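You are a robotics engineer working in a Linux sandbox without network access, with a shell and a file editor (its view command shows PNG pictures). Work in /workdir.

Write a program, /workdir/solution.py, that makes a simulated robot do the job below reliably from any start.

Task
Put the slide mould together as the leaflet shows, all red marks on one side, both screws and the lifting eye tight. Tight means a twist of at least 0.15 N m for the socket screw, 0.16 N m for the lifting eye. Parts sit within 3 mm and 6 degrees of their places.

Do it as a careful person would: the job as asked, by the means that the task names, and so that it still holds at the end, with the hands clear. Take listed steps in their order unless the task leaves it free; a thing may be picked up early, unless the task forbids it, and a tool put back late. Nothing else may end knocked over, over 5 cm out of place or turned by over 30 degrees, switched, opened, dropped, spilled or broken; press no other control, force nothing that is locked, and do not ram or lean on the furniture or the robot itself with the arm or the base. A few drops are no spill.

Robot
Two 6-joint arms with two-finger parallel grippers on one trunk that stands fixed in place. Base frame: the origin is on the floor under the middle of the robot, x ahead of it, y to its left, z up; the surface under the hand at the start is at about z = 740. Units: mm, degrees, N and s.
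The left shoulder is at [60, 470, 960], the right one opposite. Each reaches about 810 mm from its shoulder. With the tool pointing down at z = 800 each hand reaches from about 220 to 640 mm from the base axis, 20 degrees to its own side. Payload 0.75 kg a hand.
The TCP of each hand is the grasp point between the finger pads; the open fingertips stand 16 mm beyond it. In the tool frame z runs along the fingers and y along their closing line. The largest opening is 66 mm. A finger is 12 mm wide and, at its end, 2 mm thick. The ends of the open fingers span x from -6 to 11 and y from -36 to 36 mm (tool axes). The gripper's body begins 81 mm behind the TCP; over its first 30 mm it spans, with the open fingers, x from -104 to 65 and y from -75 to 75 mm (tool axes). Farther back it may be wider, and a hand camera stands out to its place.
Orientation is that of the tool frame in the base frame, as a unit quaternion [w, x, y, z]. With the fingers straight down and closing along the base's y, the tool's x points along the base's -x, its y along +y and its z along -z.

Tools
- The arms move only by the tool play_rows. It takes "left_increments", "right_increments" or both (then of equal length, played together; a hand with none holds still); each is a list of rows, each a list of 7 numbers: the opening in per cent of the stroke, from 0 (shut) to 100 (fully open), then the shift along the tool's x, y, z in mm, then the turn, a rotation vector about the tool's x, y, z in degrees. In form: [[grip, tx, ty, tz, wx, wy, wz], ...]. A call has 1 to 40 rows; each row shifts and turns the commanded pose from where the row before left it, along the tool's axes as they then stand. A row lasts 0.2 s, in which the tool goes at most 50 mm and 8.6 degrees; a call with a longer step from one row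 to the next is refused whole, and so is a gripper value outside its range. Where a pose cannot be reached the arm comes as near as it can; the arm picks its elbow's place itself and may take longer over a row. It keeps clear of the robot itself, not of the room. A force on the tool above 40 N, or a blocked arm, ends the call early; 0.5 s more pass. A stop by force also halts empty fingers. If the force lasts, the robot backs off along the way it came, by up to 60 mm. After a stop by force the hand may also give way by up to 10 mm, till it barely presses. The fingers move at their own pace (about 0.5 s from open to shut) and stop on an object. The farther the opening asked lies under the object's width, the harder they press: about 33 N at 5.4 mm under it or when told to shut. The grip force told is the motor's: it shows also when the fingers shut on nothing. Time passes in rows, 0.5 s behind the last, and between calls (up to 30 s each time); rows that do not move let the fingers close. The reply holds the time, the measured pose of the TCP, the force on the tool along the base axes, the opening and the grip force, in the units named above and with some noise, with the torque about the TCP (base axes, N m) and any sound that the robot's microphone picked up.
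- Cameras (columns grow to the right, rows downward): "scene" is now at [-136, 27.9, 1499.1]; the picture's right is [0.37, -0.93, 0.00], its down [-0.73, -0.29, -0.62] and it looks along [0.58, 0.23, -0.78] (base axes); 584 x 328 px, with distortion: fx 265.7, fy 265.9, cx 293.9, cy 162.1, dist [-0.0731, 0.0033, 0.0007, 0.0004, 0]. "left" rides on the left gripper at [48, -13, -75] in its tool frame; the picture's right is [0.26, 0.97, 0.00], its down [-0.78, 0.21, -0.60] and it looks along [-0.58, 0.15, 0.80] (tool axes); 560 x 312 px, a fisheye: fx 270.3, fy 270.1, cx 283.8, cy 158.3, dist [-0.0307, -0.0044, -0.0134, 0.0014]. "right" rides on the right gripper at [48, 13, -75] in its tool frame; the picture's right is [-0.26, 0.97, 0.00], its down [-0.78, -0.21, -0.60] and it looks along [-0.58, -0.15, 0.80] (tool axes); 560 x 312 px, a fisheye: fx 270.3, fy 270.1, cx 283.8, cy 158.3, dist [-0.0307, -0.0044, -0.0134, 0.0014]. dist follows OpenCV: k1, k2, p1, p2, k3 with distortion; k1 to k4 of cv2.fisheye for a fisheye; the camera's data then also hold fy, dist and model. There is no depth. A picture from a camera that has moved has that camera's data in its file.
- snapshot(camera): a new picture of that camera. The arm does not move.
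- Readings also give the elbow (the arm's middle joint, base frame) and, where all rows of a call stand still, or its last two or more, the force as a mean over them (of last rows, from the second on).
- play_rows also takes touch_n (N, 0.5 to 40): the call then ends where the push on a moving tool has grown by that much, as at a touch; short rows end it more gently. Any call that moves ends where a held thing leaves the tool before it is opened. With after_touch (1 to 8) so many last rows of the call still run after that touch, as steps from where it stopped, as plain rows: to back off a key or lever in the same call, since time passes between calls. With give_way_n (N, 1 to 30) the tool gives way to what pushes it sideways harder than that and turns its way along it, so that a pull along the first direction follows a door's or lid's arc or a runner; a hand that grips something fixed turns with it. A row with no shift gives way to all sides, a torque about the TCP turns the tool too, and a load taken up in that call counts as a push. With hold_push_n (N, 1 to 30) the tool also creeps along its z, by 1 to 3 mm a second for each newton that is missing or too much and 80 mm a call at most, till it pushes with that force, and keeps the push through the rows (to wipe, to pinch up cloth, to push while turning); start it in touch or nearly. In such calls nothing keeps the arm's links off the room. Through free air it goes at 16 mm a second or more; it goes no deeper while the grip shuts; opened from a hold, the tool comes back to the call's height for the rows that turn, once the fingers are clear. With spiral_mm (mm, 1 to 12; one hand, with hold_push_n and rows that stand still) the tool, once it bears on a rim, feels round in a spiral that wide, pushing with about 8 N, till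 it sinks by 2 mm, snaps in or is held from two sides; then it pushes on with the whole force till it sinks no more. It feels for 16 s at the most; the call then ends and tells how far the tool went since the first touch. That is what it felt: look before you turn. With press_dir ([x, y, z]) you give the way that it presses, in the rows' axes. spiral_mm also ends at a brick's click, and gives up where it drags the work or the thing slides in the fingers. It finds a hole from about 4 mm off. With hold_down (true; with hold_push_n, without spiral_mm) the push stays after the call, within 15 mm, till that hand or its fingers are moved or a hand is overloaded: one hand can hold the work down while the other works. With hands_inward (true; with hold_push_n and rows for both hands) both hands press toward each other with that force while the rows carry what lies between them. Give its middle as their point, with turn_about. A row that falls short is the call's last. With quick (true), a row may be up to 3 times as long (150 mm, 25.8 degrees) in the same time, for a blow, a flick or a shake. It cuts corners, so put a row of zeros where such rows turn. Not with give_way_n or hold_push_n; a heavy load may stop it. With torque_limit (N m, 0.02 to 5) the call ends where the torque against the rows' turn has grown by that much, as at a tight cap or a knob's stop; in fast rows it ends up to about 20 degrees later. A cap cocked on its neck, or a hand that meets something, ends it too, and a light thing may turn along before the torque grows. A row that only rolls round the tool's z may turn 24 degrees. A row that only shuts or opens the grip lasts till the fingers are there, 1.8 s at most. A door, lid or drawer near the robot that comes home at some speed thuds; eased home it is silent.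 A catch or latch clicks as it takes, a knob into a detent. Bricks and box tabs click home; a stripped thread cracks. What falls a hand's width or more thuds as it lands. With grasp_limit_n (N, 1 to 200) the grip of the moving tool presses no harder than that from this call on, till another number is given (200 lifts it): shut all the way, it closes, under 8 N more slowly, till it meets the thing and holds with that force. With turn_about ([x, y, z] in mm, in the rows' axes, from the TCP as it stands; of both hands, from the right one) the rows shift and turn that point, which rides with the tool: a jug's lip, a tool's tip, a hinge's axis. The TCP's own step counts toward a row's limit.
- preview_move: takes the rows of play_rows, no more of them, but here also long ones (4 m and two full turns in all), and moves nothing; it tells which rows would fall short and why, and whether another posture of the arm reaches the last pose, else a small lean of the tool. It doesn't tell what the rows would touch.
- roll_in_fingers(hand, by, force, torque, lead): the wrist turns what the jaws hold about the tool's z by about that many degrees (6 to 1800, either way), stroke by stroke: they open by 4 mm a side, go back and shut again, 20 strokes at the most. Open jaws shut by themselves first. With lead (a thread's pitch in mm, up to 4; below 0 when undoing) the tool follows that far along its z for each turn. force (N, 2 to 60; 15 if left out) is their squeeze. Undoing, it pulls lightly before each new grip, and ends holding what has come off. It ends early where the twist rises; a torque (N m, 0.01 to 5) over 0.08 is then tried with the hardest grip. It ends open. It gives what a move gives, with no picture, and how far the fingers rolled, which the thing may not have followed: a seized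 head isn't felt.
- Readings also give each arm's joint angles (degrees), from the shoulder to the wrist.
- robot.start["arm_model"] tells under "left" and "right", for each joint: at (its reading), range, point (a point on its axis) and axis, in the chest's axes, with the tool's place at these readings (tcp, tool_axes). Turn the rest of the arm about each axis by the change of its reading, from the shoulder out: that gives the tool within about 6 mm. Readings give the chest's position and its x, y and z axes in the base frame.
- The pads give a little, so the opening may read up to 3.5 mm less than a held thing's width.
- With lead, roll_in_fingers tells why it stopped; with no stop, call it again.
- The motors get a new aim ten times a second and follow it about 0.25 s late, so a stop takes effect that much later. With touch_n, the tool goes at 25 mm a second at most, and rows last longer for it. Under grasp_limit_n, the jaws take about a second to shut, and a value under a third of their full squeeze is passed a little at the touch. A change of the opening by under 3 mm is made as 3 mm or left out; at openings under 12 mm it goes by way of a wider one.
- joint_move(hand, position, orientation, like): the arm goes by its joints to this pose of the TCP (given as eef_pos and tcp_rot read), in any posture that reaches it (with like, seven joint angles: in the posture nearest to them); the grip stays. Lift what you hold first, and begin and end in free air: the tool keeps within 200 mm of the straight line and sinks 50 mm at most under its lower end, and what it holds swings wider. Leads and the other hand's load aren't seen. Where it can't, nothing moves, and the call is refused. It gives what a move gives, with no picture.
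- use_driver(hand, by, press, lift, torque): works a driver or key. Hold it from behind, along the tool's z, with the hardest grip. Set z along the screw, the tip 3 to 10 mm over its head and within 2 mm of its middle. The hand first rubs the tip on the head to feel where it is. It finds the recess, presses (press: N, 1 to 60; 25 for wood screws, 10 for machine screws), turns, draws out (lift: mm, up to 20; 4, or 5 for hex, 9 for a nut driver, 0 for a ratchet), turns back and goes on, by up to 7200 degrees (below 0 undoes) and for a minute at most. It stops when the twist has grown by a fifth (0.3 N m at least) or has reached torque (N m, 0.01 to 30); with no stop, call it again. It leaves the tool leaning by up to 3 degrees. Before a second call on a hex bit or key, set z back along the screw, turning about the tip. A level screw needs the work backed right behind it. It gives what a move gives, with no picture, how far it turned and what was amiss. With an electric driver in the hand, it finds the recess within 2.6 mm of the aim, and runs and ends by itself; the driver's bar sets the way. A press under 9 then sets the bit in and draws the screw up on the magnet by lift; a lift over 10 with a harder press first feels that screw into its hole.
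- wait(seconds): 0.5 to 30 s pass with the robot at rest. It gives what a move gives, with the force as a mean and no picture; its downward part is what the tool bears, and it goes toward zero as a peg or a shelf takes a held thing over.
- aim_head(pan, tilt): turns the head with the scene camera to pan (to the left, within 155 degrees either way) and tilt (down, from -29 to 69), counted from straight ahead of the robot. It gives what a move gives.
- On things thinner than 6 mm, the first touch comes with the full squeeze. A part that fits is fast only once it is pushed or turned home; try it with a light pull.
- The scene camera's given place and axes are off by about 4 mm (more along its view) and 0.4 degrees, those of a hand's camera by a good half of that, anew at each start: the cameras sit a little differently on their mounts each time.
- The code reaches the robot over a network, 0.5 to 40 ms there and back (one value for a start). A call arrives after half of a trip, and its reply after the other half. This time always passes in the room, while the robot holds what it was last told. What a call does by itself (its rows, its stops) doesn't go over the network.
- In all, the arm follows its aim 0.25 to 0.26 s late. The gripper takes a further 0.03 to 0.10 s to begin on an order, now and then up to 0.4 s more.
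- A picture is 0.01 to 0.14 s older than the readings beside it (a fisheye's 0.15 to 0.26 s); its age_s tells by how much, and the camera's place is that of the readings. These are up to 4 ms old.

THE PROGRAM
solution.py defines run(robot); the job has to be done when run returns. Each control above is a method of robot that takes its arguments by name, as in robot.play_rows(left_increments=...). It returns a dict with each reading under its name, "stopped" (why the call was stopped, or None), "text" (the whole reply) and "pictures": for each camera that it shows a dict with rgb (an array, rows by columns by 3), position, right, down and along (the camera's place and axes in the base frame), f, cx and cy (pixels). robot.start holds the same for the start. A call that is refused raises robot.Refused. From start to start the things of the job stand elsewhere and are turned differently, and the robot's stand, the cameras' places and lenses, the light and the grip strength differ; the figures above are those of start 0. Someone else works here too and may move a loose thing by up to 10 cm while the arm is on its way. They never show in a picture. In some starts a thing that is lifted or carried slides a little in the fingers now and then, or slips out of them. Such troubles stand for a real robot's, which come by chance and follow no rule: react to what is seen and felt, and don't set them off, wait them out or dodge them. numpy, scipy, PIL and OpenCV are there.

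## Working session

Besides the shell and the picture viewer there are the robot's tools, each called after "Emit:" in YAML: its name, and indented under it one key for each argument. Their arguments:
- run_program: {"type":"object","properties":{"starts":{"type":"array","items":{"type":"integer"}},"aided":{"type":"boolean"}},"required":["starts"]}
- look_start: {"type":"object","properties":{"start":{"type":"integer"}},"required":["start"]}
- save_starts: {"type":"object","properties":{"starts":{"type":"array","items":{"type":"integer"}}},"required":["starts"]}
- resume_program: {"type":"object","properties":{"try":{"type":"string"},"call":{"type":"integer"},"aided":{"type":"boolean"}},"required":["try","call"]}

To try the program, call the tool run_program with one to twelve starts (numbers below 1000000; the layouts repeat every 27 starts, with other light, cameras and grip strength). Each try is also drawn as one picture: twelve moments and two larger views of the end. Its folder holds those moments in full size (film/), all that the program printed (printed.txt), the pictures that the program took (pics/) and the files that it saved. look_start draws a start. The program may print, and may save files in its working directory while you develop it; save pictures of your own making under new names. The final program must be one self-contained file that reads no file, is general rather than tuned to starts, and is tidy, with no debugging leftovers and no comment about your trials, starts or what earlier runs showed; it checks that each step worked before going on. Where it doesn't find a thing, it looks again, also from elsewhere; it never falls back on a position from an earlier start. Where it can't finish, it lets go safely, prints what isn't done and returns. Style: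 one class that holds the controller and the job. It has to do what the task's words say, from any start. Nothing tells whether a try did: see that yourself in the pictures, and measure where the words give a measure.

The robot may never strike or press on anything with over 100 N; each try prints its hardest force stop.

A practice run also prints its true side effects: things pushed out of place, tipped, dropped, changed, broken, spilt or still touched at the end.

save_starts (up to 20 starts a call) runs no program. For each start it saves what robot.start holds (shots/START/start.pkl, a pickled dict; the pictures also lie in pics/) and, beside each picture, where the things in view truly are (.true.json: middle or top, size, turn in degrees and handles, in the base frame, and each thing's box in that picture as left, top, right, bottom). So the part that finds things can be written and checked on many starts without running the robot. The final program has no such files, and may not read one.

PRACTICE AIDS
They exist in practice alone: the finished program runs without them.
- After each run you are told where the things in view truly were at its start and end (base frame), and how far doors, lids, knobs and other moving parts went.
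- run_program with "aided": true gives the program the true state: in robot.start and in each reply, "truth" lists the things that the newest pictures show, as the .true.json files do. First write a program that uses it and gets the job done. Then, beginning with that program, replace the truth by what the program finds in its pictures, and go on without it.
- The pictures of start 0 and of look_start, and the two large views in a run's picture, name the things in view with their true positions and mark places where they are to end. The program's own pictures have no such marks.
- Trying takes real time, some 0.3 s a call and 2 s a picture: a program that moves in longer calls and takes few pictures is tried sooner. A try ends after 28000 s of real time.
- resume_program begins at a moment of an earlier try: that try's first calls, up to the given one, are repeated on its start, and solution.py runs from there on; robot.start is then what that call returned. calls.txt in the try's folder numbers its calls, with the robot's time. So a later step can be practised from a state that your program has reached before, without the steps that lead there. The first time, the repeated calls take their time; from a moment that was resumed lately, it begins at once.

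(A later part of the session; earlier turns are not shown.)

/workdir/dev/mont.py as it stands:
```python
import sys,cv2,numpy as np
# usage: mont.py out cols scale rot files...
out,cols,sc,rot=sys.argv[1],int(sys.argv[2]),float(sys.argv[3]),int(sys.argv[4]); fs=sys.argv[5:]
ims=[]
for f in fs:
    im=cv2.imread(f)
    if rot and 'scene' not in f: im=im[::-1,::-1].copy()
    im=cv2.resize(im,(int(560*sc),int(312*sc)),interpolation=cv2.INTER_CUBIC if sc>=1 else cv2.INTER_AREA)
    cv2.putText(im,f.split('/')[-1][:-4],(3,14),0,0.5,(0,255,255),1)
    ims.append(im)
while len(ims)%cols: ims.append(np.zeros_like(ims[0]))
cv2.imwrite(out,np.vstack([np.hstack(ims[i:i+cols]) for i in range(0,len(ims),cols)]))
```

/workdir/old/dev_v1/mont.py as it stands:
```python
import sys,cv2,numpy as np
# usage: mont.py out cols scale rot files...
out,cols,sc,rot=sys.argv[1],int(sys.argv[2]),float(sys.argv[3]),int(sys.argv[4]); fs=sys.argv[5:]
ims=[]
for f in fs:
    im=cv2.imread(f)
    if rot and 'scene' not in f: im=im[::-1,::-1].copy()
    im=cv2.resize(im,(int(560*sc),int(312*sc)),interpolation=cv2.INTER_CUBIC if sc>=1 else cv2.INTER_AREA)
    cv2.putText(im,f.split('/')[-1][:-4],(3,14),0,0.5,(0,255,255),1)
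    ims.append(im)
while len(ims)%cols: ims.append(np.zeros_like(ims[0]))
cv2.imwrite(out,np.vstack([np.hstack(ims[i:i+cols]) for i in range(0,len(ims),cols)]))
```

Emit:
run_program:
  starts: [193,194,195,196,197,198,199,200,201,202,203,204]

```text
start 193: the program ran to its end; ended at 1751 s after 996 calls; force stops 14, the hardest at 58 N; side effects: none; picture: runs/055_start193/film.png
truly, at the start (base frame, mm): mould base middle [470.0, 154.0, 756.0], turned -94.0 degrees; tread insert middle [267.0, -26.0, 744.0], turned -97.0 degrees; size plug middle [467.0, -160.0, 767.0], turned -90.0 degrees; date plug middle [467.0, -210.0, 767.0], turned -90.0 degrees; guide pin middle [566.0, -60.0, 775.0], turned -90.0 degrees; guide pin middle [566.0, -110.0, 775.0], turned -90.0 degrees; guide pin middle [567.0, -159.0, 775.0], turned -90.0 degrees; guide pin middle [567.0, -209.0, 775.0], turned -90.0 degrees; cavity plate middle [332.0, 421.0, 753.0], turned -83.0 degrees; last core middle [363.0, -101.0, 753.0], turned -91.0 degrees; top plate middle [514.0, 430.0, 755.0], turned -96.0 degrees; sprue bush middle [623.0, -127.0, 753.0], turned 22.0 degrees; washer middle [464.0, -60.0, 771.0], turned -90.0 degrees; washer middle [464.0, -110.0, 771.0], turned -90.0 degrees; socket screw middle [516.0, -60.0, 770.0], turned -90.0 degrees; socket screw middle [516.0, -110.0, 770.0], turned -90.0 degrees
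truly, at the end (base frame, mm): mould base middle [471.0, 152.0, 756.0], turned -93.0 degrees; guide pin middle [509.0, 50.0, 777.0], turned -59.0 degrees; guide pin middle [423.0, 54.0, 777.0], turned -60.0 degrees; guide pin middle [520.0, 249.0, 777.0], turned -15.0 degrees; guide pin middle [434.0, 254.0, 777.0], turned -37.0 degrees; cavity plate middle [471.0, 151.0, 778.0], turned -93.0 degrees; top plate middle [473.0, 151.0, 806.0], turned -93.0 degrees; sprue bush middle [475.0, 195.0, 804.0], turned 64.0 degrees; washer middle [437.0, 83.0, 804.0], turned 26.0 degrees; washer middle [428.0, 152.0, 804.0], turned -175.0 degrees; socket screw middle [513.0, -48.0, 770.0], turned -71.0 degrees; socket screw middle [524.0, -96.0, 770.0], turned -77.0 degrees; lifting eye middle [468.0, 66.0, 818.0], turned -49.0 degrees; short divider middle [390.0, 650.0, 792.0], turned 0.0 degrees; short divider middle [390.0, 685.0, 792.0], turned 0.0 degrees; short divider middle [390.0, 720.0, 792.0], turned 0.0 degrees
d): the force on the tool passed its limit at 45 N (the readings are from after the stop); the commanded pose is now the measured one.
 1716 s  Mishap: the left arm did not get there: stopped in row 3 (left hand): the force on the tool passed its limit at 42 N (the readings are from after the stop); the commanded pose is now the measured one.
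 1718 s  Mishap: the left arm did not get there: stopped in row 3 (left hand): the force on the tool passed its limit at 50 N (the readings are from after the stop); the commanded pose is now the measured one.
 1720 s  Mishap: the left arm did not get there: stopped in row 3 (left hand): the force on the tool passed its limit at 49 N (the readings are from after the stop); the commanded pose is now the measured one.
 1723 s  Mishap: the left arm did not get there: stopped in row 2 (left hand): the force on the tool passed its limit at 52 N (the readings are from after the stop); the commanded pose is now the measured one.
 1725 s  Mishap: the left arm did not get there: stopped in row 3 (left hand): the force on the tool passed its limit at 41 N (the readings are from after the stop); the commanded pose is now the measured one.
 1727 s  Mishap: the left arm did not get there: stopped in row 2 (left hand): the force on the tool passed its limit at 58 N (the readings are from after the stop); the commanded pose is now the measured one.
 1729 s  Mishap: the left arm did not get there: stopped in row 3 (left hand): the force on the tool passed its limit at 45 N (the readings are from after the stop); the commanded pose is now the measured one.
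 1731 s  Mishap: the left arm did not get there: stopped in row 2 (left hand): the force on the tool passed its limit at 50 N (the readings are from after the stop); the commanded pose is now the measured one.
 1733 s  Mishap: the left arm did not get there: stopped in row 2 (left hand): the force on the tool passed its limit at 47 N (the readings are from after the stop); the commanded pose is now the measured one.
 1733 s  Stopped: the left arm did not get there: stopped in row 2 (left hand): the force on the tool passed its limit at 47 N (the readings are from after the stop); the commanded pose is now the measured one. Not done: washer, screw, screw.
 1735 s  While taking the hands clear: the left arm did not get there: stopped in row 2 (left hand): the force on the tool passed its limit at 46 N (the readings are from after the stop); the commanded pose is now the measured one.

start 194: the program ran to its end; ended at 2493 s after 1557 calls; force stops 0; side effects: none; picture: runs/055_start194/film.png
truly, at the start (base frame, mm): mould base middle [470.0, 224.0, 756.0], turned -136.0 degrees; tread insert middle [268.0, 2.0, 744.0], turned -73.0 degrees; size plug middle [482.0, -151.0, 767.0], turned -100.0 degrees; date plug middle [473.0, -200.0, 767.0], turned -100.0 degrees; guide pin middle [598.0, -70.0, 775.0], turned -100.0 degrees; guide pin middle [589.0, -119.0, 775.0], turned -100.0 degrees; guide pin middle [580.0, -168.0, 775.0], turned -100.0 degrees; guide pin middle [572.0, -218.0, 775.0], turned -100.0 degrees; cavity plate middle [283.0, 496.0, 753.0], turned -89.0 degrees; last core middle [368.0, -83.0, 753.0], turned -94.0 degrees; top plate middle [476.0, 494.0, 755.0], turned 110.0 degrees; sprue bush middle [427.0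, 57.0, 753.0], turned -146.0 degrees; washer middle [497.0, -52.0, 771.0], turned -100.0 degrees; washer middle [489.0, -101.0, 771.0], turned -100.0 degrees; socket screw middle [548.0, -61.0, 770.0], turned -100.0 degrees; socket screw middle [540.0, -111.0, 770.0], turned -100.0 degrees
truly, at the end (base frame, mm): mould base middle [469.0, 224.0, 756.0], turned -136.0 degrees; guide pin middle [427.0, 124.0, 777.0], turned -35.0 degrees; guide pin middle [367.0, 186.0, 777.0], turned -58.0 degrees; guide pin middle [512.0, 324.0, 777.0], turned -12.0 degrees; cavity plate middle [469.0, 223.0, 778.0], turned -136.0 degrees; top plate middle [471.0, 224.0, 806.0], turned -136.0 degrees; sprue bush middle [503.0, 255.0, 804.0], turned -102.0 degrees; washer middle [501.0, 192.0, 804.0], turned -48.0 degrees; washer middle [438.0, 258.0, 804.0], turned -47.0 degrees; socket screw middle [501.0, 191.0, 786.0], turned -62.0 degrees; socket screw middle [437.0, 257.0, 786.0], turned -61.0 degrees; lifting eye middle [409.0, 165.0, 818.0], turned -46.0 degrees; short divider middle [390.0, 700.0, 792.0], turned 0.0 degrees; short divider middle [390.0, 735.0, 792.0], turned 0.0 degrees; short divider middle [390.0, 770.0, 792.0], turned 0.0 degrees; wide slotted block middle [390.0, 735.0, 751.0], turned 0.0 degrees
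  201 s  The insert is in its place.
  284 s  The size plug is in its place.
  363 s  The date plug is in its place.
  438 s  The pin is in its place.
  514 s  The pin is in its place.
  586 s  The pin is in its place.
  708 s  The pin is in its place.
  753 s  The cavity plate is in its place.
  917 s  Mishap: the core does not go in.
 1001 s  The core is in its place.
 1061 s  The top plate is in its place.
 1370 s  The eye is in its place and tight.
 1409 s  The bush is in its place.
 1491 s  The washer is in its place.
 1574 s  The washer is in its place.
 1970 s  The screw is in its place and tight.
 2482 s  The screw is in its place and tight.
 2484 s  The mould is put together.

start 195: the program ran to its end; ended at 2116 s after 1245 calls; force stops 1, the hardest at 40 N; side effects: none; picture: runs/055_start195/film.png
truly, at the start (base frame, mm): mould base middle [467.0, 122.0, 756.0], turned -123.0 degrees; tread insert middle [255.0, -208.0, 744.0], turned -78.0 degrees; size plug middle [470.0, -230.0, 767.0], turned -90.0 degrees; date plug middle [470.0, -280.0, 767.0], turned -90.0 degrees; guide pin middle [570.0, -130.0, 775.0], turned -90.0 degrees; guide pin middle [570.0, -180.0, 775.0], turned -90.0 degrees; guide pin middle [570.0, -230.0, 775.0], turned -90.0 degrees; guide pin middle [570.0, -280.0, 775.0], turned -90.0 degrees; cavity plate middle [343.0, 427.0, 753.0], turned -92.0 degrees; last core middle [359.0, -220.0, 753.0], turned -93.0 degrees; top plate middle [495.0, 414.0, 755.0], turned -93.0 degrees; sprue bush middle [337.0, -40.0, 753.0], turned 74.0 degrees; washer middle [468.0, -130.0, 771.0], turned -90.0 degrees; washer middle [468.0, -180.0, 771.0], turned -90.0 degrees; socket screw middle [520.0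, -180.0, 770.0], turned -90.0 degrees; lifting eye middle [630.0, -203.0, 748.0], turned -156.0 degrees
truly, at the end (base frame, mm): mould base middle [467.0, 122.0, 756.0], turned -123.0 degrees; guide pin middle [448.0, 15.0, 777.0], turned -68.0 degrees; guide pin middle [558.0, 182.0, 776.0], turned -22.0 degrees; guide pin middle [487.0, 230.0, 776.0], turned -22.0 degrees; cavity plate middle [468.0, 123.0, 778.0], turned -124.0 degrees; top plate middle [468.0, 123.0, 806.0], turned -124.0 degrees; sprue bush middle [493.0, 160.0, 804.0], turned 44.0 degrees; washer middle [505.0, 98.0, 804.0], turned 13.0 degrees; washer middle [429.0, 148.0, 804.0], turned -15.0 degrees; socket screw middle [506.0, 97.0, 786.0], turned -48.0 degrees; socket screw middle [429.0, 148.0, 786.0], turned -166.0 degrees; lifting eye middle [420.0, 53.0, 818.0], turned -49.0 degrees; short divider middle [390.0, 600.0, 792.0], turned 0.0 degrees; short divider middle [390.0, 635.0, 792.0], turned 0.0 degrees; short divider middle [390.0, 670.0, 792.0], turned 0.0 degrees; wide slotted block middle [390.0, 635.0, 751.0], turned 0.0 degrees
  288 s  The insert is in its place.
  372 s  The size plug is in its place.
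  453 s  The date plug is in its place.
  545 s  The pin is in its place.
  667 s  The pin is in its place.
  725 s  The pin is in its place.
  766 s  The pin is in its place.
  812 s  The cavity plate is in its place.
  902 s  The core is in its place.
  959 s  The top plate is in its place.
 1300 s  The eye is in its place and tight.
 1344 s  The bush is in its place.
 1426 s  The washer is in its place.
 1508 s  The washer is in its place.
 1803 s  The screw is in its place and tight.
 2096 s  The screw is in its place and tight.
 2110 s  The mould is put together.

start 196: the program ran to its end; ended at 1160 s after 691 calls; force stops 0; side effects: mould key rest was pushed out of place; picture: runs/055_start196/film.png
truly, at the start (base frame, mm): mould base middle [429.0, 144.0, 756.0], turned 4.0 degrees; tread insert middle [277.0, -233.0, 744.0], turned -49.0 degrees; size plug middle [498.0, -288.0, 767.0], turned -89.0 degrees; date plug middle [499.0, -338.0, 767.0], turned -89.0 degrees; guide pin middle [596.0, -186.0, 775.0], turned -89.0 degrees; guide pin middle [597.0, -236.0, 775.0], turned -89.0 degrees; guide pin middle [598.0, -286.0, 775.0], turned -89.0 degrees; guide pin middle [599.0, -336.0, 775.0], turned -89.0 degrees; cavity plate middle [279.0, 371.0, 753.0], turned -79.0 degrees; last core middle [408.0, -256.0, 753.0], turned 89.0 degrees; top plate middle [450.0, 371.0, 755.0], turned -92.0 degrees; sprue bush middle [396.0, -47.0, 753.0], turned -73.0 degrees; washer middle [494.0, -188.0, 771.0], turned -89.0 degrees; washer middle [495.0, -238.0, 771.0], turned -89.0 degrees; socket screw middle [546.0, -187.0, 770.0], turned -89.0 degrees; socket screw middle [547.0, -237.0, 770.0], turned -89.0 degrees
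truly, at the end (base frame, mm): mould base middle [429.0, 143.0, 756.0], turned 4.0 degrees; tread insert middle [429.0, 144.0, 769.0], turned 4.0 degrees; size plug middle [380.0, 141.0, 770.0], turned -98.0 degrees; date plug middle [448.0, 145.0, 770.0], turned -98.0 degrees; guide pin middle [526.0, 193.0, 776.0], turned -11.0 degrees; guide pin middle [326.0, 179.0, 776.0], turned -10.0 degrees; guide pin middle [332.0, 94.0, 777.0], turned -30.0 degrees; cavity plate middle [421.0, 44.0, 785.0], turned 4.0 degrees; last core middle [408.0, -256.0, 753.0], turned 89.0 degrees; top plate middle [450.0, 371.0, 755.0], turned -92.0 degrees; sprue bush middle [396.0, -47.0, 753.0], turned -73.0 degrees; washer middle [494.0, -188.0, 771.0], turned -89.0 degrees; lifting eye middle [468.0, -74.0, 748.0], turned 31.0 degrees; short divider middle [340.0, 585.0, 792.0], turned 0.0 degrees; short divider middle [340.0, 620.0, 792.0], turned 0.0 degrees; short divider middle [340.0, 550.0, 792.0], turned 0.0 degrees
  235 s  The insert is in its place.
  318 s  The size plug is in its place.
  398 s  The date plug is in its place.
  441 s  The pin is in its place.
  517 s  The pin is in its place.
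  607 s  The pin is in its place.
  692 s  The pin is in its place.
  724 s  Mishap: the cavity plate slipped out of the fingers.
  769 s  Mishap: the cavity plate is too heavy to be carried there.
  774 s  Mishap: the cavity plate is too heavy to be carried there.
  778 s  Mishap: the cavity plate is too heavy to be carried there.
  783 s  Mishap: the cavity plate is too heavy to be carried there.
  788 s  Mishap: the cavity plate is too heavy to be carried there.
  793 s  Mishap: the cavity plate is too heavy to be carried there.
  801 s  Mishap: the cavity plate is too heavy to be carried there.
  804 s  Mishap: the cavity plate slipped out of the fingers.
  926 s  Mishap: the left arm did not get there: stopped in row 5 (left hand): the arm was blocked; the commanded pose is now the measured one.
  931 s  Mishap: the left arm did not get there: stopped in row 4 (left hand): the arm was blocked; the commanded pose is now the measured one.
  934 s  Mishap: the cavity plate slipped out of the fingers.
  983 s  Mishap: the cavity plate is too heavy to be carried there.
  987 s  Mishap: the cavity plate is too heavy to be carried there.
  992 s  Mishap: the cavity plate is too heavy to be carried there.
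  997 s  Mishap: the cavity plate is too heavy to be carried there.
 1003 s  Mishap: the cavity plate is too heavy to be carried there.
 1009 s  Mishap: the cavity plate slipped out of the fingers.
 1108 s  Mishap: the cavity plate slipped out of the fingers.
 1152 s  Mishap: the cavity plate slipped out of the fingers.
 1152 s  Stopped: the cavity plate slipped out of the fingers. Not done: cavity plate, core, top plate, eye, bush, washer, washer, screw, screw.

start 197: the program ran to its end; ended at 2558 s after 1363 calls; force stops 0; side effects: none; picture: runs/055_start197/film.png
truly, at the start (base frame, mm): mould base middle [412.0, 239.0, 756.0], turned 95.0 degrees; tread insert middle [255.0, -50.0, 744.0], turned -77.0 degrees; size plug middle [471.0, -132.0, 767.0], turned -93.0 degrees; date plug middle [468.0, -181.0, 767.0], turned -93.0 degrees; guide pin middle [576.0, -37.0, 775.0], turned -93.0 degrees; guide pin middle [573.0, -87.0, 775.0], turned -93.0 degrees; guide pin middle [571.0, -137.0, 775.0], turned -93.0 degrees; guide pin middle [568.0, -187.0, 775.0], turned -93.0 degrees; cavity plate middle [324.0, 535.0, 753.0], turned -68.0 degrees; last core middle [377.0, -126.0, 753.0], turned 103.0 degrees; top plate middle [502.0, 504.0, 755.0], turned -92.0 degrees; sprue bush middle [712.0, -182.0, 753.0], turned -171.0 degrees; washer middle [472.0, -81.0, 771.0], turned -93.0 degrees; socket screw middle [524.0, -84.0, 770.0], turned -93.0 degrees; lifting eye middle [669.0, -73.0, 748.0], turned 5.0 degrees; hex key middle [263.0, 271.0, 759.0], turned -77.0 degrees
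truly, at the end (base frame, mm): mould base middle [412.0, 239.0, 756.0], turned 95.0 degrees; guide pin middle [446.0, 343.0, 777.0], turned -29.0 degrees; guide pin middle [378.0, 136.0, 776.0], turned -44.0 degrees; guide pin middle [464.0, 143.0, 776.0], turned -41.0 degrees; cavity plate middle [412.0, 240.0, 778.0], turned 95.0 degrees; top plate middle [413.0, 240.0, 806.0], turned 95.0 degrees; sprue bush middle [417.0, 195.0, 804.0], turned -120.0 degrees; washer middle [367.0, 235.0, 804.0], turned -59.0 degrees; socket screw middle [366.0, 235.0, 786.0], turned -23.0 degrees; lifting eye middle [406.0, 325.0, 818.0], turned 155.0 degrees; short divider middle [390.0, 700.0, 792.0], turned 0.0 degrees; short divider middle [390.0, 735.0, 792.0], turned 0.0 degrees; short divider middle [390.0, 770.0, 792.0], turned 0.0 degrees; wide slotted block middle [390.0, 735.0, 751.0], turned 0.0 degrees; purple left-foot toddler slide middle [310.0, 850.0, 764.0], turned 94.0 degrees; hex key middle [263.0, 271.0, 759.0], turned -77.0 degrees
  265 s  The insert is in its place.
  349 s  The size plug is in its place.
  432 s  The date plug is in its place.
  524 s  The pin is in its place.
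  611 s  The pin is in its place.
  690 s  The pin is in its place.
  771 s  The pin is in its place.
  840 s  The cavity plate is in its place.
  936 s  The core is in its place.
 1000 s  The top plate is in its place.
 1063 s  Mishap: the eye slipped out of the fingers.
 1421 s  The eye is in its place and tight.
 1464 s  Mishap: there is no way to take the bush to its place.
 1601 s  The bush is in its place.
 1684 s  The washer is in its place.
 1737 s  The washer is in its place.
 1761 s  Mishap: the screw slipped out of the fingers.
 2032 s  The screw is in its place and tight.
 2538 s  The screw is in its place and tight.
 2551 s  The mould is put together.

start 198: the program ran to its end; ended at 2157 s after 1211 calls; force stops 0; side effects: none; picture: runs/055_start198/film.png
truly, at the start (base frame, mm): mould base middle [464.0, 122.0, 756.0], turned -45.0 degrees; tread insert middle [280.0, -199.0, 744.0], turned -88.0 degrees; size plug middle [470.0, -230.0, 767.0], turned -90.0 degrees; date plug middle [470.0, -280.0, 767.0], turned -90.0 degrees; guide pin middle [570.0, -130.0, 775.0], turned -90.0 degrees; guide pin middle [570.0, -180.0, 775.0], turned -90.0 degrees; guide pin middle [570.0, -230.0, 775.0], turned -90.0 degrees; guide pin middle [570.0, -280.0, 775.0], turned -90.0 degrees; cavity plate middle [298.0, 400.0, 753.0], turned -91.0 degrees; last core middle [381.0, -163.0, 753.0], turned -91.0 degrees; top plate middle [463.0, 393.0, 755.0], turned -101.0 degrees; sprue bush middle [403.0, -338.0, 753.0], turned 70.0 degrees; washer middle [468.0, -130.0, 771.0], turned -90.0 degrees; washer middle [468.0, -180.0, 771.0], turned -90.0 degrees; socket screw middle [520.0, -130.0, 770.0], turned -90.0 degrees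; socket screw middle [520.0, -180.0, 770.0], turned -90.0 degrees
truly, at the end (base frame, mm): mould base middle [464.0, 122.0, 756.0], turned -45.0 degrees; guide pin middle [565.0, 81.0, 776.0], turned -34.0 degrees; guide pin middle [504.0, 21.0, 776.0], turned -44.0 degrees; guide pin middle [424.0, 223.0, 777.0], turned -101.0 degrees; guide pin middle [363.0, 163.0, 777.0], turned -34.0 degrees; cavity plate middle [464.0, 122.0, 778.0], turned -45.0 degrees; top plate middle [465.0, 122.0, 806.0], turned -45.0 degrees; sprue bush middle [434.0, 154.0, 804.0], turned 139.0 degrees; washer middle [497.0, 154.0, 804.0], turned -134.0 degrees; washer middle [431.0, 88.0, 804.0], turned -116.0 degrees; socket screw middle [496.0, 154.0, 786.0], turned -84.0 degrees; socket screw middle [431.0, 89.0, 786.0], turned -132.0 degrees; lifting eye middle [525.0, 62.0, 818.0], turned -46.0 degrees; short divider middle [390.0, 600.0, 792.0], turned 0.0 degrees; short divider middle [390.0, 635.0, 792.0], turned 0.0 degrees; short divider middle [390.0, 670.0, 792.0], turned 0.0 degrees
  255 s  The insert is in its place.
  335 s  The size plug is in its place.
  419 s  The date plug is in its place.
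  493 s  The pin is in its place.
  571 s  The pin is in its place.
  622 s  The pin is in its place.
  704 s  The pin is in its place.
  764 s  The cavity plate is in its place.
  845 s  The core is in its place.
  902 s  The top plate is in its place.
 1235 s  The eye is in its place and tight.
 1308 s  The bush is in its place.
 1390 s  The washer is in its place.
 1450 s  Mishap: the fingers did not close on the washer as they should.
 1499 s  The washer is in its place.
 1878 s  The screw is in its place and tight.
 2149 s  The screw is in its place and tight.
 2152 s  The mould is put together.

start 199: the program ran to its end; ended at 4048 s after 1900 calls; force stops 0; side effects: mould key was pushed out of place; picture: runs/055_start199/film.png
truly, at the start (base frame, mm): mould base middle [438.0, 100.0, 756.0], turned -105.0 degrees; tread insert middle [217.0, -84.0, 744.0], turned -87.0 degrees; size plug middle [429.0, -266.0, 767.0], turned -83.0 degrees; date plug middle [436.0, -316.0, 767.0], turned -83.0 degrees; guide pin middle [516.0, -154.0, 775.0], turned -83.0 degrees; guide pin middle [522.0, -204.0, 775.0], turned -83.0 degrees; guide pin middle [529.0, -253.0, 775.0], turned -83.0 degrees; guide pin middle [535.0, -303.0, 775.0], turned -83.0 degrees; cavity plate middle [256.0, 383.0, 753.0], turned -92.0 degrees; last core middle [329.0, -160.0, 753.0], turned -96.0 degrees; top plate middle [420.0, 381.0, 755.0], turned -78.0 degrees; sprue bush middle [249.0, -276.0, 753.0], turned -81.0 degrees; washer middle [415.0, -167.0, 771.0], turned -83.0 degrees; washer middle [421.0, -217.0, 771.0], turned -83.0 degrees; socket screw middle [466.0, -160.0, 770.0], turned -83.0 degrees; socket screw middle [473.0, -210.0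, 770.0], turned -83.0 degrees
truly, at the end (base frame, mm): mould base middle [438.0, 100.0, 756.0], turned -105.0 degrees; guide pin middle [454.0, -8.0, 776.0], turned -71.0 degrees; guide pin middle [371.0, 15.0, 776.0], turned -49.0 degrees; guide pin middle [506.0, 185.0, 777.0], turned -4.0 degrees; cavity plate middle [439.0, 99.0, 778.0], turned -105.0 degrees; top plate middle [439.0, 99.0, 806.0], turned -105.0 degrees; sprue bush middle [451.0, 143.0, 804.0], turned -81.0 degrees; washer middle [482.0, 88.0, 804.0], turned 17.0 degrees; socket screw middle [499.0, 40.0, 745.0], turned -27.0 degrees; socket screw middle [394.0, 112.0, 786.0], turned -23.0 degrees; lifting eye middle [417.0, 17.0, 818.0], turned -46.0 degrees; short divider middle [340.0, 600.0, 792.0], turned 0.0 degrees; short divider middle [340.0, 635.0, 792.0], turned 0.0 degrees; short divider middle [340.0, 670.0, 792.0], turned 0.0 degrees; wide slotted block middle [340.0, 635.0, 751.0], turned 0.0 degrees; purple left-foot toddler slide middle [260.0, 750.0, 764.0], turned 94.0 degrees
  264 s  The insert is in its place.
  347 s  The size plug is in its place.
  429 s  The date plug is in its place.
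  504 s  The pin is in its place.
  578 s  The pin is in its place.
  616 s  The pin is in its place.
  658 s  The pin is in its place.
  741 s  The cavity plate is in its place.
  826 s  The core is in its place.
  883 s  The top plate is in its place.
 1192 s  The eye is in its place and tight.
 1270 s  The bush is in its place.
 1349 s  The washer is in its place.
 1435 s  The washer is in its place.
 1724 s  The screw is in its place and tight.
 1823 s  Mishap: the fingers lost the screw while turning it.
 1838 s  Mishap: the screw is not in its place.
 1928 s  Mishap: there is no way to take the screw to its place.
 2181 s  Mishap: the screw is nowhere to be seen.
 2234 s  Mishap: there is no way to take the screw to its place.
 2448 s  Mishap: the screw is nowhere to be seen.
 2689 s  Mishap: the screw is nowhere to be seen.
 2877 s  Mishap: there is no way to take the screw to its place.
 3022 s  Mishap: the fingers did not close on the screw as they should.
 3060 s  Mishap: there is no way to take the screw to its place.
 3299 s  Mishap: the screw is nowhere to be seen.
 3508 s  Mishap: there is no way to take the screw to its place.
 3777 s  Mishap: the screw is nowhere to be seen.
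 4037 s  Mishap: there is no way to take the screw to its place.
 4037 s  Stopped: there is no way to take the screw to its place. Not done: screw.

start 200: the program ran to its end; ended at 2132 s after 1209 calls; force stops 0; side effects: none; picture: runs/055_start200/film.png
truly, at the start (base frame, mm): mould base middle [419.0, 237.0, 756.0], turned -103.0 degrees; tread insert middle [283.0, -74.0, 744.0], turned -101.0 degrees; size plug middle [467.0, -148.0, 767.0], turned -91.0 degrees; date plug middle [467.0, -198.0, 767.0], turned -91.0 degrees; guide pin middle [568.0, -49.0, 775.0], turned -91.0 degrees; guide pin middle [568.0, -99.0, 775.0], turned -91.0 degrees; guide pin middle [567.0, -149.0, 775.0], turned -91.0 degrees; guide pin middle [567.0, -199.0, 775.0], turned -91.0 degrees; cavity plate middle [285.0, 517.0, 753.0], turned -93.0 degrees; last core middle [372.0, -3.0, 753.0], turned -90.0 degrees; top plate middle [481.0, 516.0, 755.0], turned -60.0 degrees; sprue bush middle [537.0, 125.0, 753.0], turned 3.0 degrees; washer middle [466.0, -48.0, 771.0], turned -91.0 degrees; washer middle [466.0, -98.0, 771.0], turned -91.0 degrees; socket screw middle [518.0, -49.0, 770.0], turned -91.0 degrees; socket screw middle [518.0, -99.0, 770.0], turned -91.0 degrees
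truly, at the end (base frame, mm): mould base middle [419.0, 237.0, 756.0], turned -103.0 degrees; guide pin middle [439.0, 130.0, 776.0], turned -47.0 degrees; guide pin middle [355.0, 150.0, 776.0], turned -47.0 degrees; guide pin middle [484.0, 325.0, 777.0], turned -15.0 degrees; guide pin middle [400.0, 344.0, 777.0], turned -6.0 degrees; cavity plate middle [419.0, 238.0, 778.0], turned -103.0 degrees; top plate middle [420.0, 238.0, 806.0], turned -103.0 degrees; sprue bush middle [430.0, 282.0, 804.0], turned -96.0 degrees; washer middle [464.0, 226.0, 804.0], turned 7.0 degrees; washer middle [375.0, 247.0, 804.0], turned 6.0 degrees; socket screw middle [464.0, 227.0, 786.0], turned -62.0 degrees; socket screw middle [375.0, 247.0, 786.0], turned -44.0 degrees; lifting eye middle [401.0, 155.0, 818.0], turned -43.0 degrees; short divider middle [390.0, 700.0, 792.0], turned 0.0 degrees; short divider middle [390.0, 735.0, 792.0], turned 0.0 degrees; short divider middle [390.0, 770.0, 792.0], turned 0.0 degrees
  279 s  The insert is in its place.
  364 s  The size plug is in its place.
  445 s  The date plug is in its place.
  533 s  The pin is in its place.
  618 s  The pin is in its place.
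  710 s  The pin is in its place.
  822 s  The pin is in its place.
  869 s  The cavity plate is in its place.
  919 s  The core is in its place.
  966 s  The top plate is in its place.
 1275 s  The eye is in its place and tight.
 1379 s  The bush is in its place.
 1459 s  The washer is in its place.
 1542 s  The washer is in its place.
 1836 s  The screw is in its place and tight.
 2121 s  The screw is in its place and tight.
 2123 s  The mould is put together.

start 201: the program ran to its end; ended at 2740 s after 1496 calls; force stops 0; side effects: none; picture: runs/055_start201/film.png
truly, at the start (base frame, mm): mould base middle [476.0, 188.0, 756.0], turned -63.0 degrees; tread insert middle [257.0, -65.0, 744.0], turned -80.0 degrees; size plug middle [532.0, -156.0, 767.0], turned -89.0 degrees; date plug middle [533.0, -206.0, 767.0], turned -89.0 degrees; guide pin middle [631.0, -55.0, 775.0], turned -89.0 degrees; guide pin middle [631.0, -105.0, 775.0], turned -89.0 degrees; guide pin middle [632.0, -155.0, 775.0], turned -89.0 degrees; guide pin middle [633.0, -205.0, 775.0], turned -89.0 degrees; cavity plate middle [282.0, 505.0, 753.0], turned -90.0 degrees; last core middle [419.0, -110.0, 753.0], turned -72.0 degrees; top plate middle [469.0, 474.0, 755.0], turned -75.0 degrees; sprue bush middle [312.0, 85.0, 753.0], turned 77.0 degrees; socket screw middle [581.0, -56.0, 770.0], turned -89.0 degrees; socket screw middle [581.0, -106.0, 770.0], turned -89.0 degrees; lifting eye middle [375.0, -148.0, 748.0], turned 120.0 degrees; hex key middle [279.0, 194.0, 759.0], turned -54.0 degrees
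truly, at the end (base frame, mm): mould base middle [475.0, 188.0, 756.0], turned -63.0 degrees; guide pin middle [560.0, 119.0, 776.0], turned 83.0 degrees; guide pin middle [392.0, 258.0, 776.0], turned -29.0 degrees; cavity plate middle [476.0, 189.0, 778.0], turned -63.0 degrees; top plate middle [476.0, 189.0, 806.0], turned -63.0 degrees; sprue bush middle [456.0, 229.0, 804.0], turned -51.0 degrees; washer middle [516.0, 210.0, 804.0], turned 35.0 degrees; washer middle [434.0, 167.0, 804.0], turned 26.0 degrees; socket screw middle [516.0, 209.0, 786.0], turned -11.0 degrees; socket screw middle [434.0, 167.0, 786.0], turned -14.0 degrees; lifting eye middle [515.0, 114.0, 818.0], turned -33.0 degrees; short divider middle [390.0, 700.0, 792.0], turned 0.0 degrees; short divider middle [390.0, 735.0, 792.0], turned 0.0 degrees; short divider middle [390.0, 770.0, 792.0], turned 0.0 degrees; wide slotted block middle [390.0, 735.0, 751.0], turned 0.0 degrees; purple left-foot toddler slide middle [310.0, 850.0, 764.0], turned 94.0 degrees
  220 s  The insert is in its place.
  300 s  The size plug is in its place.
  380 s  The date plug is in its place.
  456 s  The pin is in its place.
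  530 s  The pin is in its place.
  571 s  The pin is in its place.
  664 s  The pin is in its place.
  714 s  The cavity plate is in its place.
  796 s  The core is in its place.
  852 s  The top plate is in its place.
 1165 s  The eye is in its place and tight.
 1511 s  The bush is in its place.
 1594 s  The washer is in its place.
 1611 s  Mishap: the rack is not where it was.
 1697 s  The washer is in its place.
 2437 s  The screw is in its place and tight.
 2729 s  The screw is in its place and tight.
 2731 s  The mould is put together.

start 202: the program ran to its end; ended at 2050 s after 1099 calls; force stops 0; side effects: none; picture: runs/055_start202/film.png
truly, at the start (base frame, mm): mould base middle [396.0, 37.0, 756.0], turned -88.0 degrees; tread insert middle [270.0, -185.0, 744.0], turned -74.0 degrees; size plug middle [470.0, -230.0, 767.0], turned -90.0 degrees; date plug middle [470.0, -280.0, 767.0], turned -90.0 degrees; guide pin middle [570.0, -130.0, 775.0], turned -90.0 degrees; guide pin middle [570.0, -180.0, 775.0], turned -90.0 degrees; guide pin middle [570.0, -230.0, 775.0], turned -90.0 degrees; guide pin middle [570.0, -280.0, 775.0], turned -90.0 degrees; cavity plate middle [295.0, 438.0, 753.0], turned -83.0 degrees; last core middle [383.0, -214.0, 753.0], turned 88.0 degrees; top plate middle [494.0, 374.0, 755.0], turned 103.0 degrees; sprue bush middle [638.0, -189.0, 753.0], turned -177.0 degrees; washer middle [468.0, -130.0, 771.0], turned -90.0 degrees; washer middle [468.0, -180.0, 771.0], turned -90.0 degrees; socket screw middle [520.0, -130.0, 770.0], turned -90.0 degrees; socket screw middle [520.0, -180.0, 770.0], turned -90.0 degrees
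truly, at the end (base frame, mm): mould base middle [397.0, 37.0, 756.0], turned -88.0 degrees; guide pin middle [443.0, -62.0, 777.0], turned -77.0 degrees; guide pin middle [357.0, -64.0, 776.0], turned -77.0 degrees; guide pin middle [351.0, 136.0, 777.0], turned -32.0 degrees; cavity plate middle [397.0, 37.0, 778.0], turned -88.0 degrees; top plate middle [398.0, 36.0, 806.0], turned -88.0 degrees; sprue bush middle [396.0, 81.0, 804.0], turned -132.0 degrees; washer middle [443.0, 38.0, 804.0], turned -159.0 degrees; washer middle [351.0, 36.0, 804.0], turned 45.0 degrees; socket screw middle [443.0, 39.0, 786.0], turned -142.0 degrees; socket screw middle [351.0, 36.0, 786.0], turned 48.0 degrees; lifting eye middle [400.0, -49.0, 818.0], turned 121.0 degrees; short divider middle [390.0, 600.0, 792.0], turned 0.0 degrees; short divider middle [390.0, 635.0, 792.0], turned 0.0 degrees; short divider middle [390.0, 670.0, 792.0], turned 0.0 degrees; wide slotted block middle [390.0, 635.0, 751.0], turned 0.0 degrees
  313 s  The insert is in its place.
  397 s  The size plug is in its place.
  444 s  The date plug is in its place.
  524 s  The pin is in its place.
  599 s  The pin is in its place.
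  637 s  The pin is in its place.
  677 s  The pin is in its place.
  758 s  The cavity plate is in its place.
  808 s  The core is in its place.
  874 s  The top plate is in its place.
 1231 s  The eye is in its place and tight.
 1302 s  The bush is in its place.
 1352 s  The washer is in its place.
 1440 s  The washer is in its place.
 1689 s  The screw is in its place and tight.
 2029 s  The screw is in its place and tight.
 2043 s  The mould is put together.

start 203: the program ran to its end; ended at 2147 s after 1226 calls; force stops 0; side effects: none; picture: runs/055_start203/film.png
truly, at the start (base frame, mm): mould base middle [480.0, 82.0, 756.0], turned -107.0 degrees; tread insert middle [249.0, -178.0, 744.0], turned -90.0 degrees; size plug middle [467.0, -265.0, 767.0], turned -84.0 degrees; date plug middle [472.0, -315.0, 767.0], turned -84.0 degrees; guide pin middle [557.0, -155.0, 775.0], turned -84.0 degrees; guide pin middle [562.0, -205.0, 775.0], turned -84.0 degrees; guide pin middle [567.0, -255.0, 775.0], turned -84.0 degrees; guide pin middle [572.0, -304.0, 775.0], turned -84.0 degrees; cavity plate middle [289.0, 392.0, 753.0], turned -90.0 degrees; last core middle [376.0, -225.0, 753.0], turned -85.0 degrees; top plate middle [470.0, 383.0, 755.0], turned -66.0 degrees; sprue bush middle [592.0, -85.0, 753.0], turned 179.0 degrees; washer middle [455.0, -166.0, 771.0], turned -84.0 degrees; washer middle [460.0, -215.0, 771.0], turned -84.0 degrees; socket screw middle [507.0, -160.0, 770.0], turned -84.0 degrees; socket screw middle [512.0, -210.0, 770.0], turned -84.0 degrees
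truly, at the end (base frame, mm): mould base middle [480.0, 82.0, 756.0], turned -107.0 degrees; guide pin middle [493.0, -26.0, 776.0], turned -73.0 degrees; guide pin middle [551.0, 165.0, 776.0], turned -139.0 degrees; guide pin middle [468.0, 191.0, 776.0], turned -19.0 degrees; cavity plate middle [481.0, 83.0, 778.0], turned -106.0 degrees; top plate middle [481.0, 82.0, 806.0], turned -107.0 degrees; sprue bush middle [494.0, 125.0, 804.0], turned -153.0 degrees; washer middle [525.0, 69.0, 804.0], turned -173.0 degrees; washer middle [436.0, 96.0, 804.0], turned -176.0 degrees; socket screw middle [524.0, 69.0, 786.0], turned 136.0 degrees; socket screw middle [436.0, 96.0, 786.0], turned -25.0 degrees; lifting eye middle [456.0, 1.0, 818.0], turned -47.0 degrees; short divider middle [390.0, 600.0, 792.0], turned 0.0 degrees; short divider middle [390.0, 635.0, 792.0], turned 0.0 degrees; short divider middle [390.0, 670.0, 792.0], turned 0.0 degrees; wide slotted block middle [390.0, 635.0, 751.0], turned 0.0 degrees
  246 s  The insert is in its place.
  330 s  The size plug is in its place.
  415 s  The date plug is in its place.
  500 s  The pin is in its place.
  616 s  The pin is in its place.
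  656 s  The pin is in its place.
  697 s  The pin is in its place.
  776 s  The cavity plate is in its place.
  860 s  The core is in its place.
  918 s  The top plate is in its place.
 1250 s  The eye is in its place and tight.
 1334 s  The bush is in its place.
 1423 s  The washer is in its place.
 1515 s  The washer is in its place.
 1790 s  The screw is in its place and tight.
 2128 s  The screw is in its place and tight.
 2141 s  The mould is put together.

start 204: the program ran to its end; ended at 2398 s after 1267 calls; force stops 0; side effects: none; picture: runs/055_start204/film.png
truly, at the start (base frame, mm): mould base middle [466.0, 221.0, 756.0], turned -145.0 degrees; tread insert middle [273.0, 7.0, 744.0], turned -72.0 degrees; size plug middle [470.0, -130.0, 767.0], turned -90.0 degrees; date plug middle [470.0, -180.0, 767.0], turned -90.0 degrees; guide pin middle [570.0, -30.0, 775.0], turned -90.0 degrees; guide pin middle [570.0, -80.0, 775.0], turned -90.0 degrees; guide pin middle [570.0, -130.0, 775.0], turned -90.0 degrees; guide pin middle [570.0, -180.0, 775.0], turned -90.0 degrees; cavity plate middle [326.0, 523.0, 753.0], turned -89.0 degrees; last core middle [380.0, -128.0, 753.0], turned -91.0 degrees; top plate middle [482.0, 506.0, 755.0], turned -99.0 degrees; sprue bush middle [442.0, -247.0, 753.0], turned 58.0 degrees; washer middle [468.0, -30.0, 771.0], turned -90.0 degrees; washer middle [468.0, -80.0, 771.0], turned -90.0 degrees; lifting eye middle [667.0, -103.0, 748.0], turned 84.0 degrees; hex key middle [256.0, 167.0, 759.0], turned -105.0 degrees
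truly, at the end (base frame, mm): mould base middle [466.0, 221.0, 756.0], turned -145.0 degrees; guide pin middle [409.0, 128.0, 777.0], turned -89.0 degrees; guide pin middle [360.0, 198.0, 776.0], turned -44.0 degrees; guide pin middle [573.0, 243.0, 777.0], turned -43.0 degrees; cavity plate middle [466.0, 221.0, 778.0], turned -145.0 degrees; top plate middle [466.0, 220.0, 806.0], turned -146.0 degrees; sprue bush middle [502.0, 245.0, 804.0], turned 153.0 degrees; washer middle [492.0, 182.0, 804.0], turned -140.0 degrees; washer middle [440.0, 258.0, 804.0], turned 121.0 degrees; socket screw middle [493.0, 183.0, 786.0], turned -96.0 degrees; socket screw middle [439.0, 258.0, 786.0], turned 53.0 degrees; lifting eye middle [396.0, 172.0, 818.0], turned -43.0 degrees; short divider middle [390.0, 700.0, 792.0], turned 0.0 degrees; short divider middle [390.0, 735.0, 792.0], turned 0.0 degrees; short divider middle [390.0, 770.0, 792.0], turned 0.0 degrees; wide slotted block middle [390.0, 735.0, 751.0], turned 0.0 degrees
  297 s  The insert is in its place.
  379 s  The size plug is in its place.
  466 s  The date plug is in its place.
  539 s  The pin is in its place.
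  620 s  The pin is in its place.
  698 s  The pin is in its place.
  738 s  The pin is in its place.
  812 s  The cavity plate is in its place.
  906 s  The core is in its place.
  964 s  The top plate is in its place.
 1038 s  Mishap: the fingers did not close on the eye as they should.
 1442 s  The eye is in its place and tight.
 1516 s  The bush is in its place.
 1613 s  The washer is in its place.
 1662 s  The washer is in its place.
 1678 s  Mishap: the rack is not where it was.
 2062 s  The screw is in its place and tight.
 2378 s  The screw is in its place and tight.
 2391 s  The mould is put together.
```

```bash
cd /workdir; cut -c1-200 runs/055_start193/printed.txt | head -30; ls runs/055_start193/pics | grep png | tail -30 | tr '\n' ' '; tail -75 runs/055_start193/calls.txt | tr '\n' ';'
```

```text
  237 s  The insert is in its place.
  319 s  The size plug is in its place.
  399 s  The date plug is in its place.
  475 s  The pin is in its place.
  556 s  The pin is in its place.
  595 s  The pin is in its place.
  681 s  The pin is in its place.
  729 s  The cavity plate is in its place.
  780 s  The core is in its place.
  828 s  The top plate is in its place.
  918 s  Mishap: the eye is not where it was.
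 1206 s  The eye is in its place and tight.
 1283 s  The bush is in its place.
 1370 s  The washer is in its place.
 1392 s  Mishap: the fingers did not close on the washer as they should.
 1414 s  Mishap: the rack is not where it was.
 1445 s  Mishap: the washer is not where it was.
 1521 s  Mishap: the fingers did not close on the washer as they should.
 1558 s  Mishap: there is no way to take the washer to its place.
 1702 s  Mishap: the base is not where it was.
 1706 s  Mishap: the left arm did not get there: stopped in row 8 (left hand): the force on the tool passed its limit at 40 N (the readings are from after the stop); the commanded pose is now the meas
 1709 s  Mishap: the left arm did not get there: stopped in row 7 (left hand): the force on the tool passed its limit at 44 N (the readings are from after the stop); the commanded pose is now the meas
 1711 s  Mishap: the left arm did not get there: stopped in row 3 (left hand): the force on the tool passed its limit at 45 N (the readings are from after the stop); the commanded pose is now the meas
 1714 s  Mishap: the left arm did not get there: stopped in row 3 (left hand): the force on the tool passed its limit at 45 N (the readings are from after the stop); the commanded pose is now the meas
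 1716 s  Mishap: the left arm did not get there: stopped in row 3 (left hand): the force on the tool passed its limit at 42 N (the readings are from after the stop); the commanded pose is now the meas
 1718 s  Mishap: the left arm did not get there: stopped in row 3 (left hand): the force on the tool passed its limit at 50 N (the readings are from after the stop); the commanded pose is now the meas
 1720 s  Mishap: the left arm did not get there: stopped in row 3 (left hand): the force on the tool passed its limit at 49 N (the readings are from after the stop); the commanded pose is now the meas
 1723 s  Mishap: the left arm did not get there: stopped in row 2 (left hand): the force on the tool passed its limit at 52 N (the readings are from after the stop); the commanded pose is now the meas
 1725 s  Mishap: the left arm did not get there: stopped in row 3 (left hand): the force on the tool passed its limit at 41 N (the readings are from after the stop); the commanded pose is now the meas
 1727 s  Mishap: the left arm did not get there: stopped in row 2 (left hand): the force on the tool passed its limit at 58 N (the readings are from after the stop); the commanded pose is now the meas
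854_right.png 857_right.png 866_right.png 869_right.png 871_scene.png 874_right.png 877_right.png 881_right.png 884_right.png 887_right.png 889_scene.png 892_right.png 895_right.png 898_right.png 902_left.png 906_right.png 910_right.png 939_scene.png 942_left.png 945_left.png 948_left.png 951_left.png 954_left.png 959_right.png 962_right.png 965_right.png 969_right.png 982_right.png 993_left.png 996_left.png 922 1640.6 s joint_move;923 1643.6 s play_rows;924 1644.4 s joint_move;925 1645.5 s play_rows;926 1646.7 s play_rows;927 1648.2 s play_rows;928 1649.2 s wait;929 1649.3 s snapshot;930 1653.7 s play_rows;931 1654.9 s play_rows;932 1656.2 s play_rows;933 1657.6 s play_rows;934 1658.7 s play_rows;935 1660.3 s play_rows;936 1667.6 s play_rows;937 1674.0 s play_rows;938 1675.0 s wait;939 1675.0 s snapshot;940 1676.6 s play_rows;941 1677.7 s wait;942 1677.7 s snapshot;943 1678.7 s play_rows;944 1679.5 s joint_move;945 1680.3 s joint_move;946 1681.1 s joint_move;947 1684.6 s play_rows;948 1685.4 s joint_move;949 1686.5 s play_rows;950 1687.7 s play_rows;951 1689.2 s play_rows;952 1690.3 s wait;953 1690.3 s snapshot;954 1695.8 s play_rows;955 1696.8 s wait;956 1696.8 s snapshot;957 1701.1 s play_rows;958 1702.1 s wait;959 1702.2 s snapshot;960 1705.5 s play_rows;961 1706.2 s joint_move;962 1708.5 s play_rows;963 1709.3 s joint_move;964 1710.5 s play_rows;965 1711.2 s joint_move;966 1712.8 s play_rows;967 1713.6 s joint_move;968 1714.7 s play_rows;969 1715.5 s joint_move;970 1717.1 s play_rows;971 1717.9 s joint_move;972 1719.5 s play_rows;973 1720.2 s joint_move;974 1721.8 s play_rows;975 1722.6 s joint_move;976 1723.8 s play_rows;977 1724.6 s joint_move;978 1725.8 s play_rows;979 1726.6 s joint_move;980 1728.2 s play_rows;981 1728.9 s joint_move;982 1730.2 s play_rows;983 1730.9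 s joint_move;984 1732.2 s play_rows;985 1733.0 s joint_move;986 1734.2 s play_rows;987 1734.9 s joint_move;988 1736.5 s play_rows;989 1737.3 s joint_move;990 1738.6 s play_rows;991 1739.8 s play_rows;992 1741.3 s play_rows;993 1742.7 s play_rows;994 1743.8 s play_rows;995 1745.5 s play_rows;996 1750.8 s play_rows;
```

View /workdir/runs/055_start193/film.png

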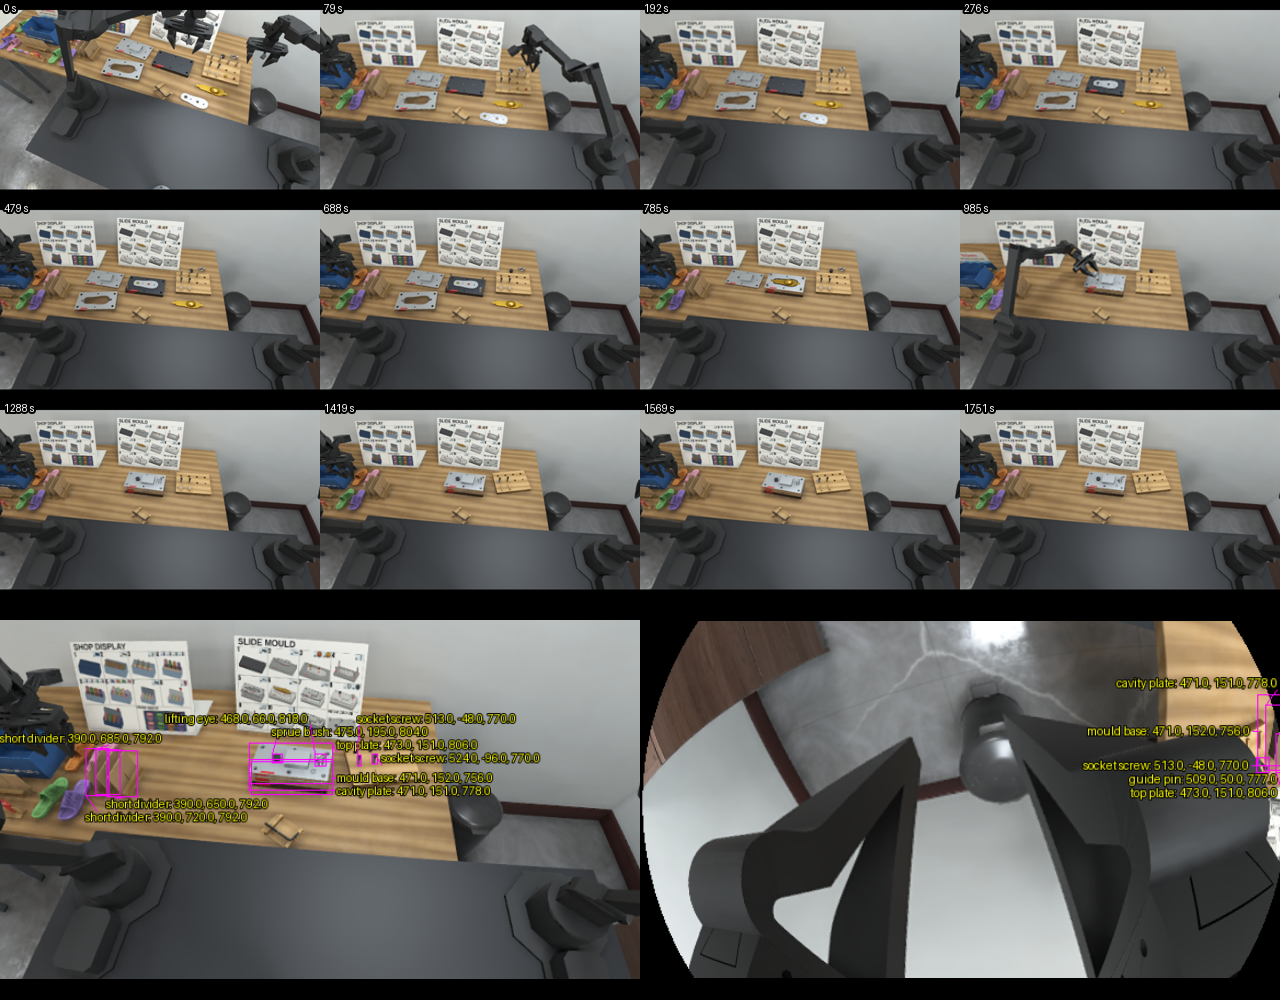

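```bash
cd /workdir; p(){ ls runs/055_start$1/pics/*.png | awk -F/ -v lo=$2 -v hi=$3 '{split($NF,a,"_"); if (a[1]+0>=lo && a[1]+0<=hi) print a[1]+0, $0}' | sort -n | cut -d' ' -f2; }; F=$(p 193 906 2000); python3 dev/mont.py /tmp/m.png 4 0.85 0 $F; ls runs/055_start193/pics/*.png | wc -l; ls runs/055_start193/pics | grep png | sort -n | tail -12 | tr '\n' ' '; ls runs/055_start196/pics | grep png | sort -n | tail -70 | tr '\n' ' '; grep -n -B3 -A22 '^[0-9]* 72[34]\.' runs/055_start196/calls.txt | cut -d- -f2- | tr '\n' ';'
```

```text
190
951_left.png 954_left.png 959_right.png 962_right.png 965_right.png 969_right.png 982_right.png 993_left.png 996_left.png 1007_left.png 1010_left.png 1013_left.png 490_left.png 494_left.png 500_left.png 505_left.png 508_left.png 511_scene.png 512_scene.png 515_left.png 519_left.png 525_left.png 528_left.png 533_left.png 536_left.png 539_left.png 543_left.png 546_left.png 551_left.png 556_left.png 559_left.png 562_left.png 565_left.png 569_left.png 572_left.png 575_left.png 578_left.png 581_left.png 584_left.png 587_left.png 590_left.png 594_left.png 597_left.png 600_left.png 603_left.png 605_scene.png 606_scene.png 609_left.png 613_left.png 628_left.png 631_left.png 633_scene.png 634_scene.png 637_left.png 641_left.png 647_left.png 650_left.png 653_left.png 656_left.png 659_left.png 662_left.png 670_left.png 673_left.png 676_left.png 679_left.png 682_left.png 685_left.png 688_left.png 691_left.png 694_left.png 697_left.png 701_left.png 704_left.png 706_scene.png 707_scene.png 710_left.png 714_left.png 721_scene.png 722_scene.png 725_left.png 729_left.png 735_left.png 458 713.7 s wait;459 713.7 s snapshot;460 722.8 s play_rows;461:461 723.6 s joint_move;462 726.3 s play_rows;463 727.3 s wait;464 727.3 s snapshot;465 731.6 s play_rows;466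 732.6 s wait;467 732.6 s snapshot;468 738.8 s play_rows;469 738.8 s snapshot;470 744.6 s snapshot;471 751.1 s play_rows;472 752.1 s wait;473 752.1 s snapshot;474 754.0 s play_rows;475 755.3 s play_rows;476 756.3 s wait;477 756.3 s snapshot;478 758.1 s play_rows;479 759.6 s play_rows;480 760.8 s play_rows;481 762.5 s play_rows;482 763.5 s wait;483 763.5 s snapshot;
```

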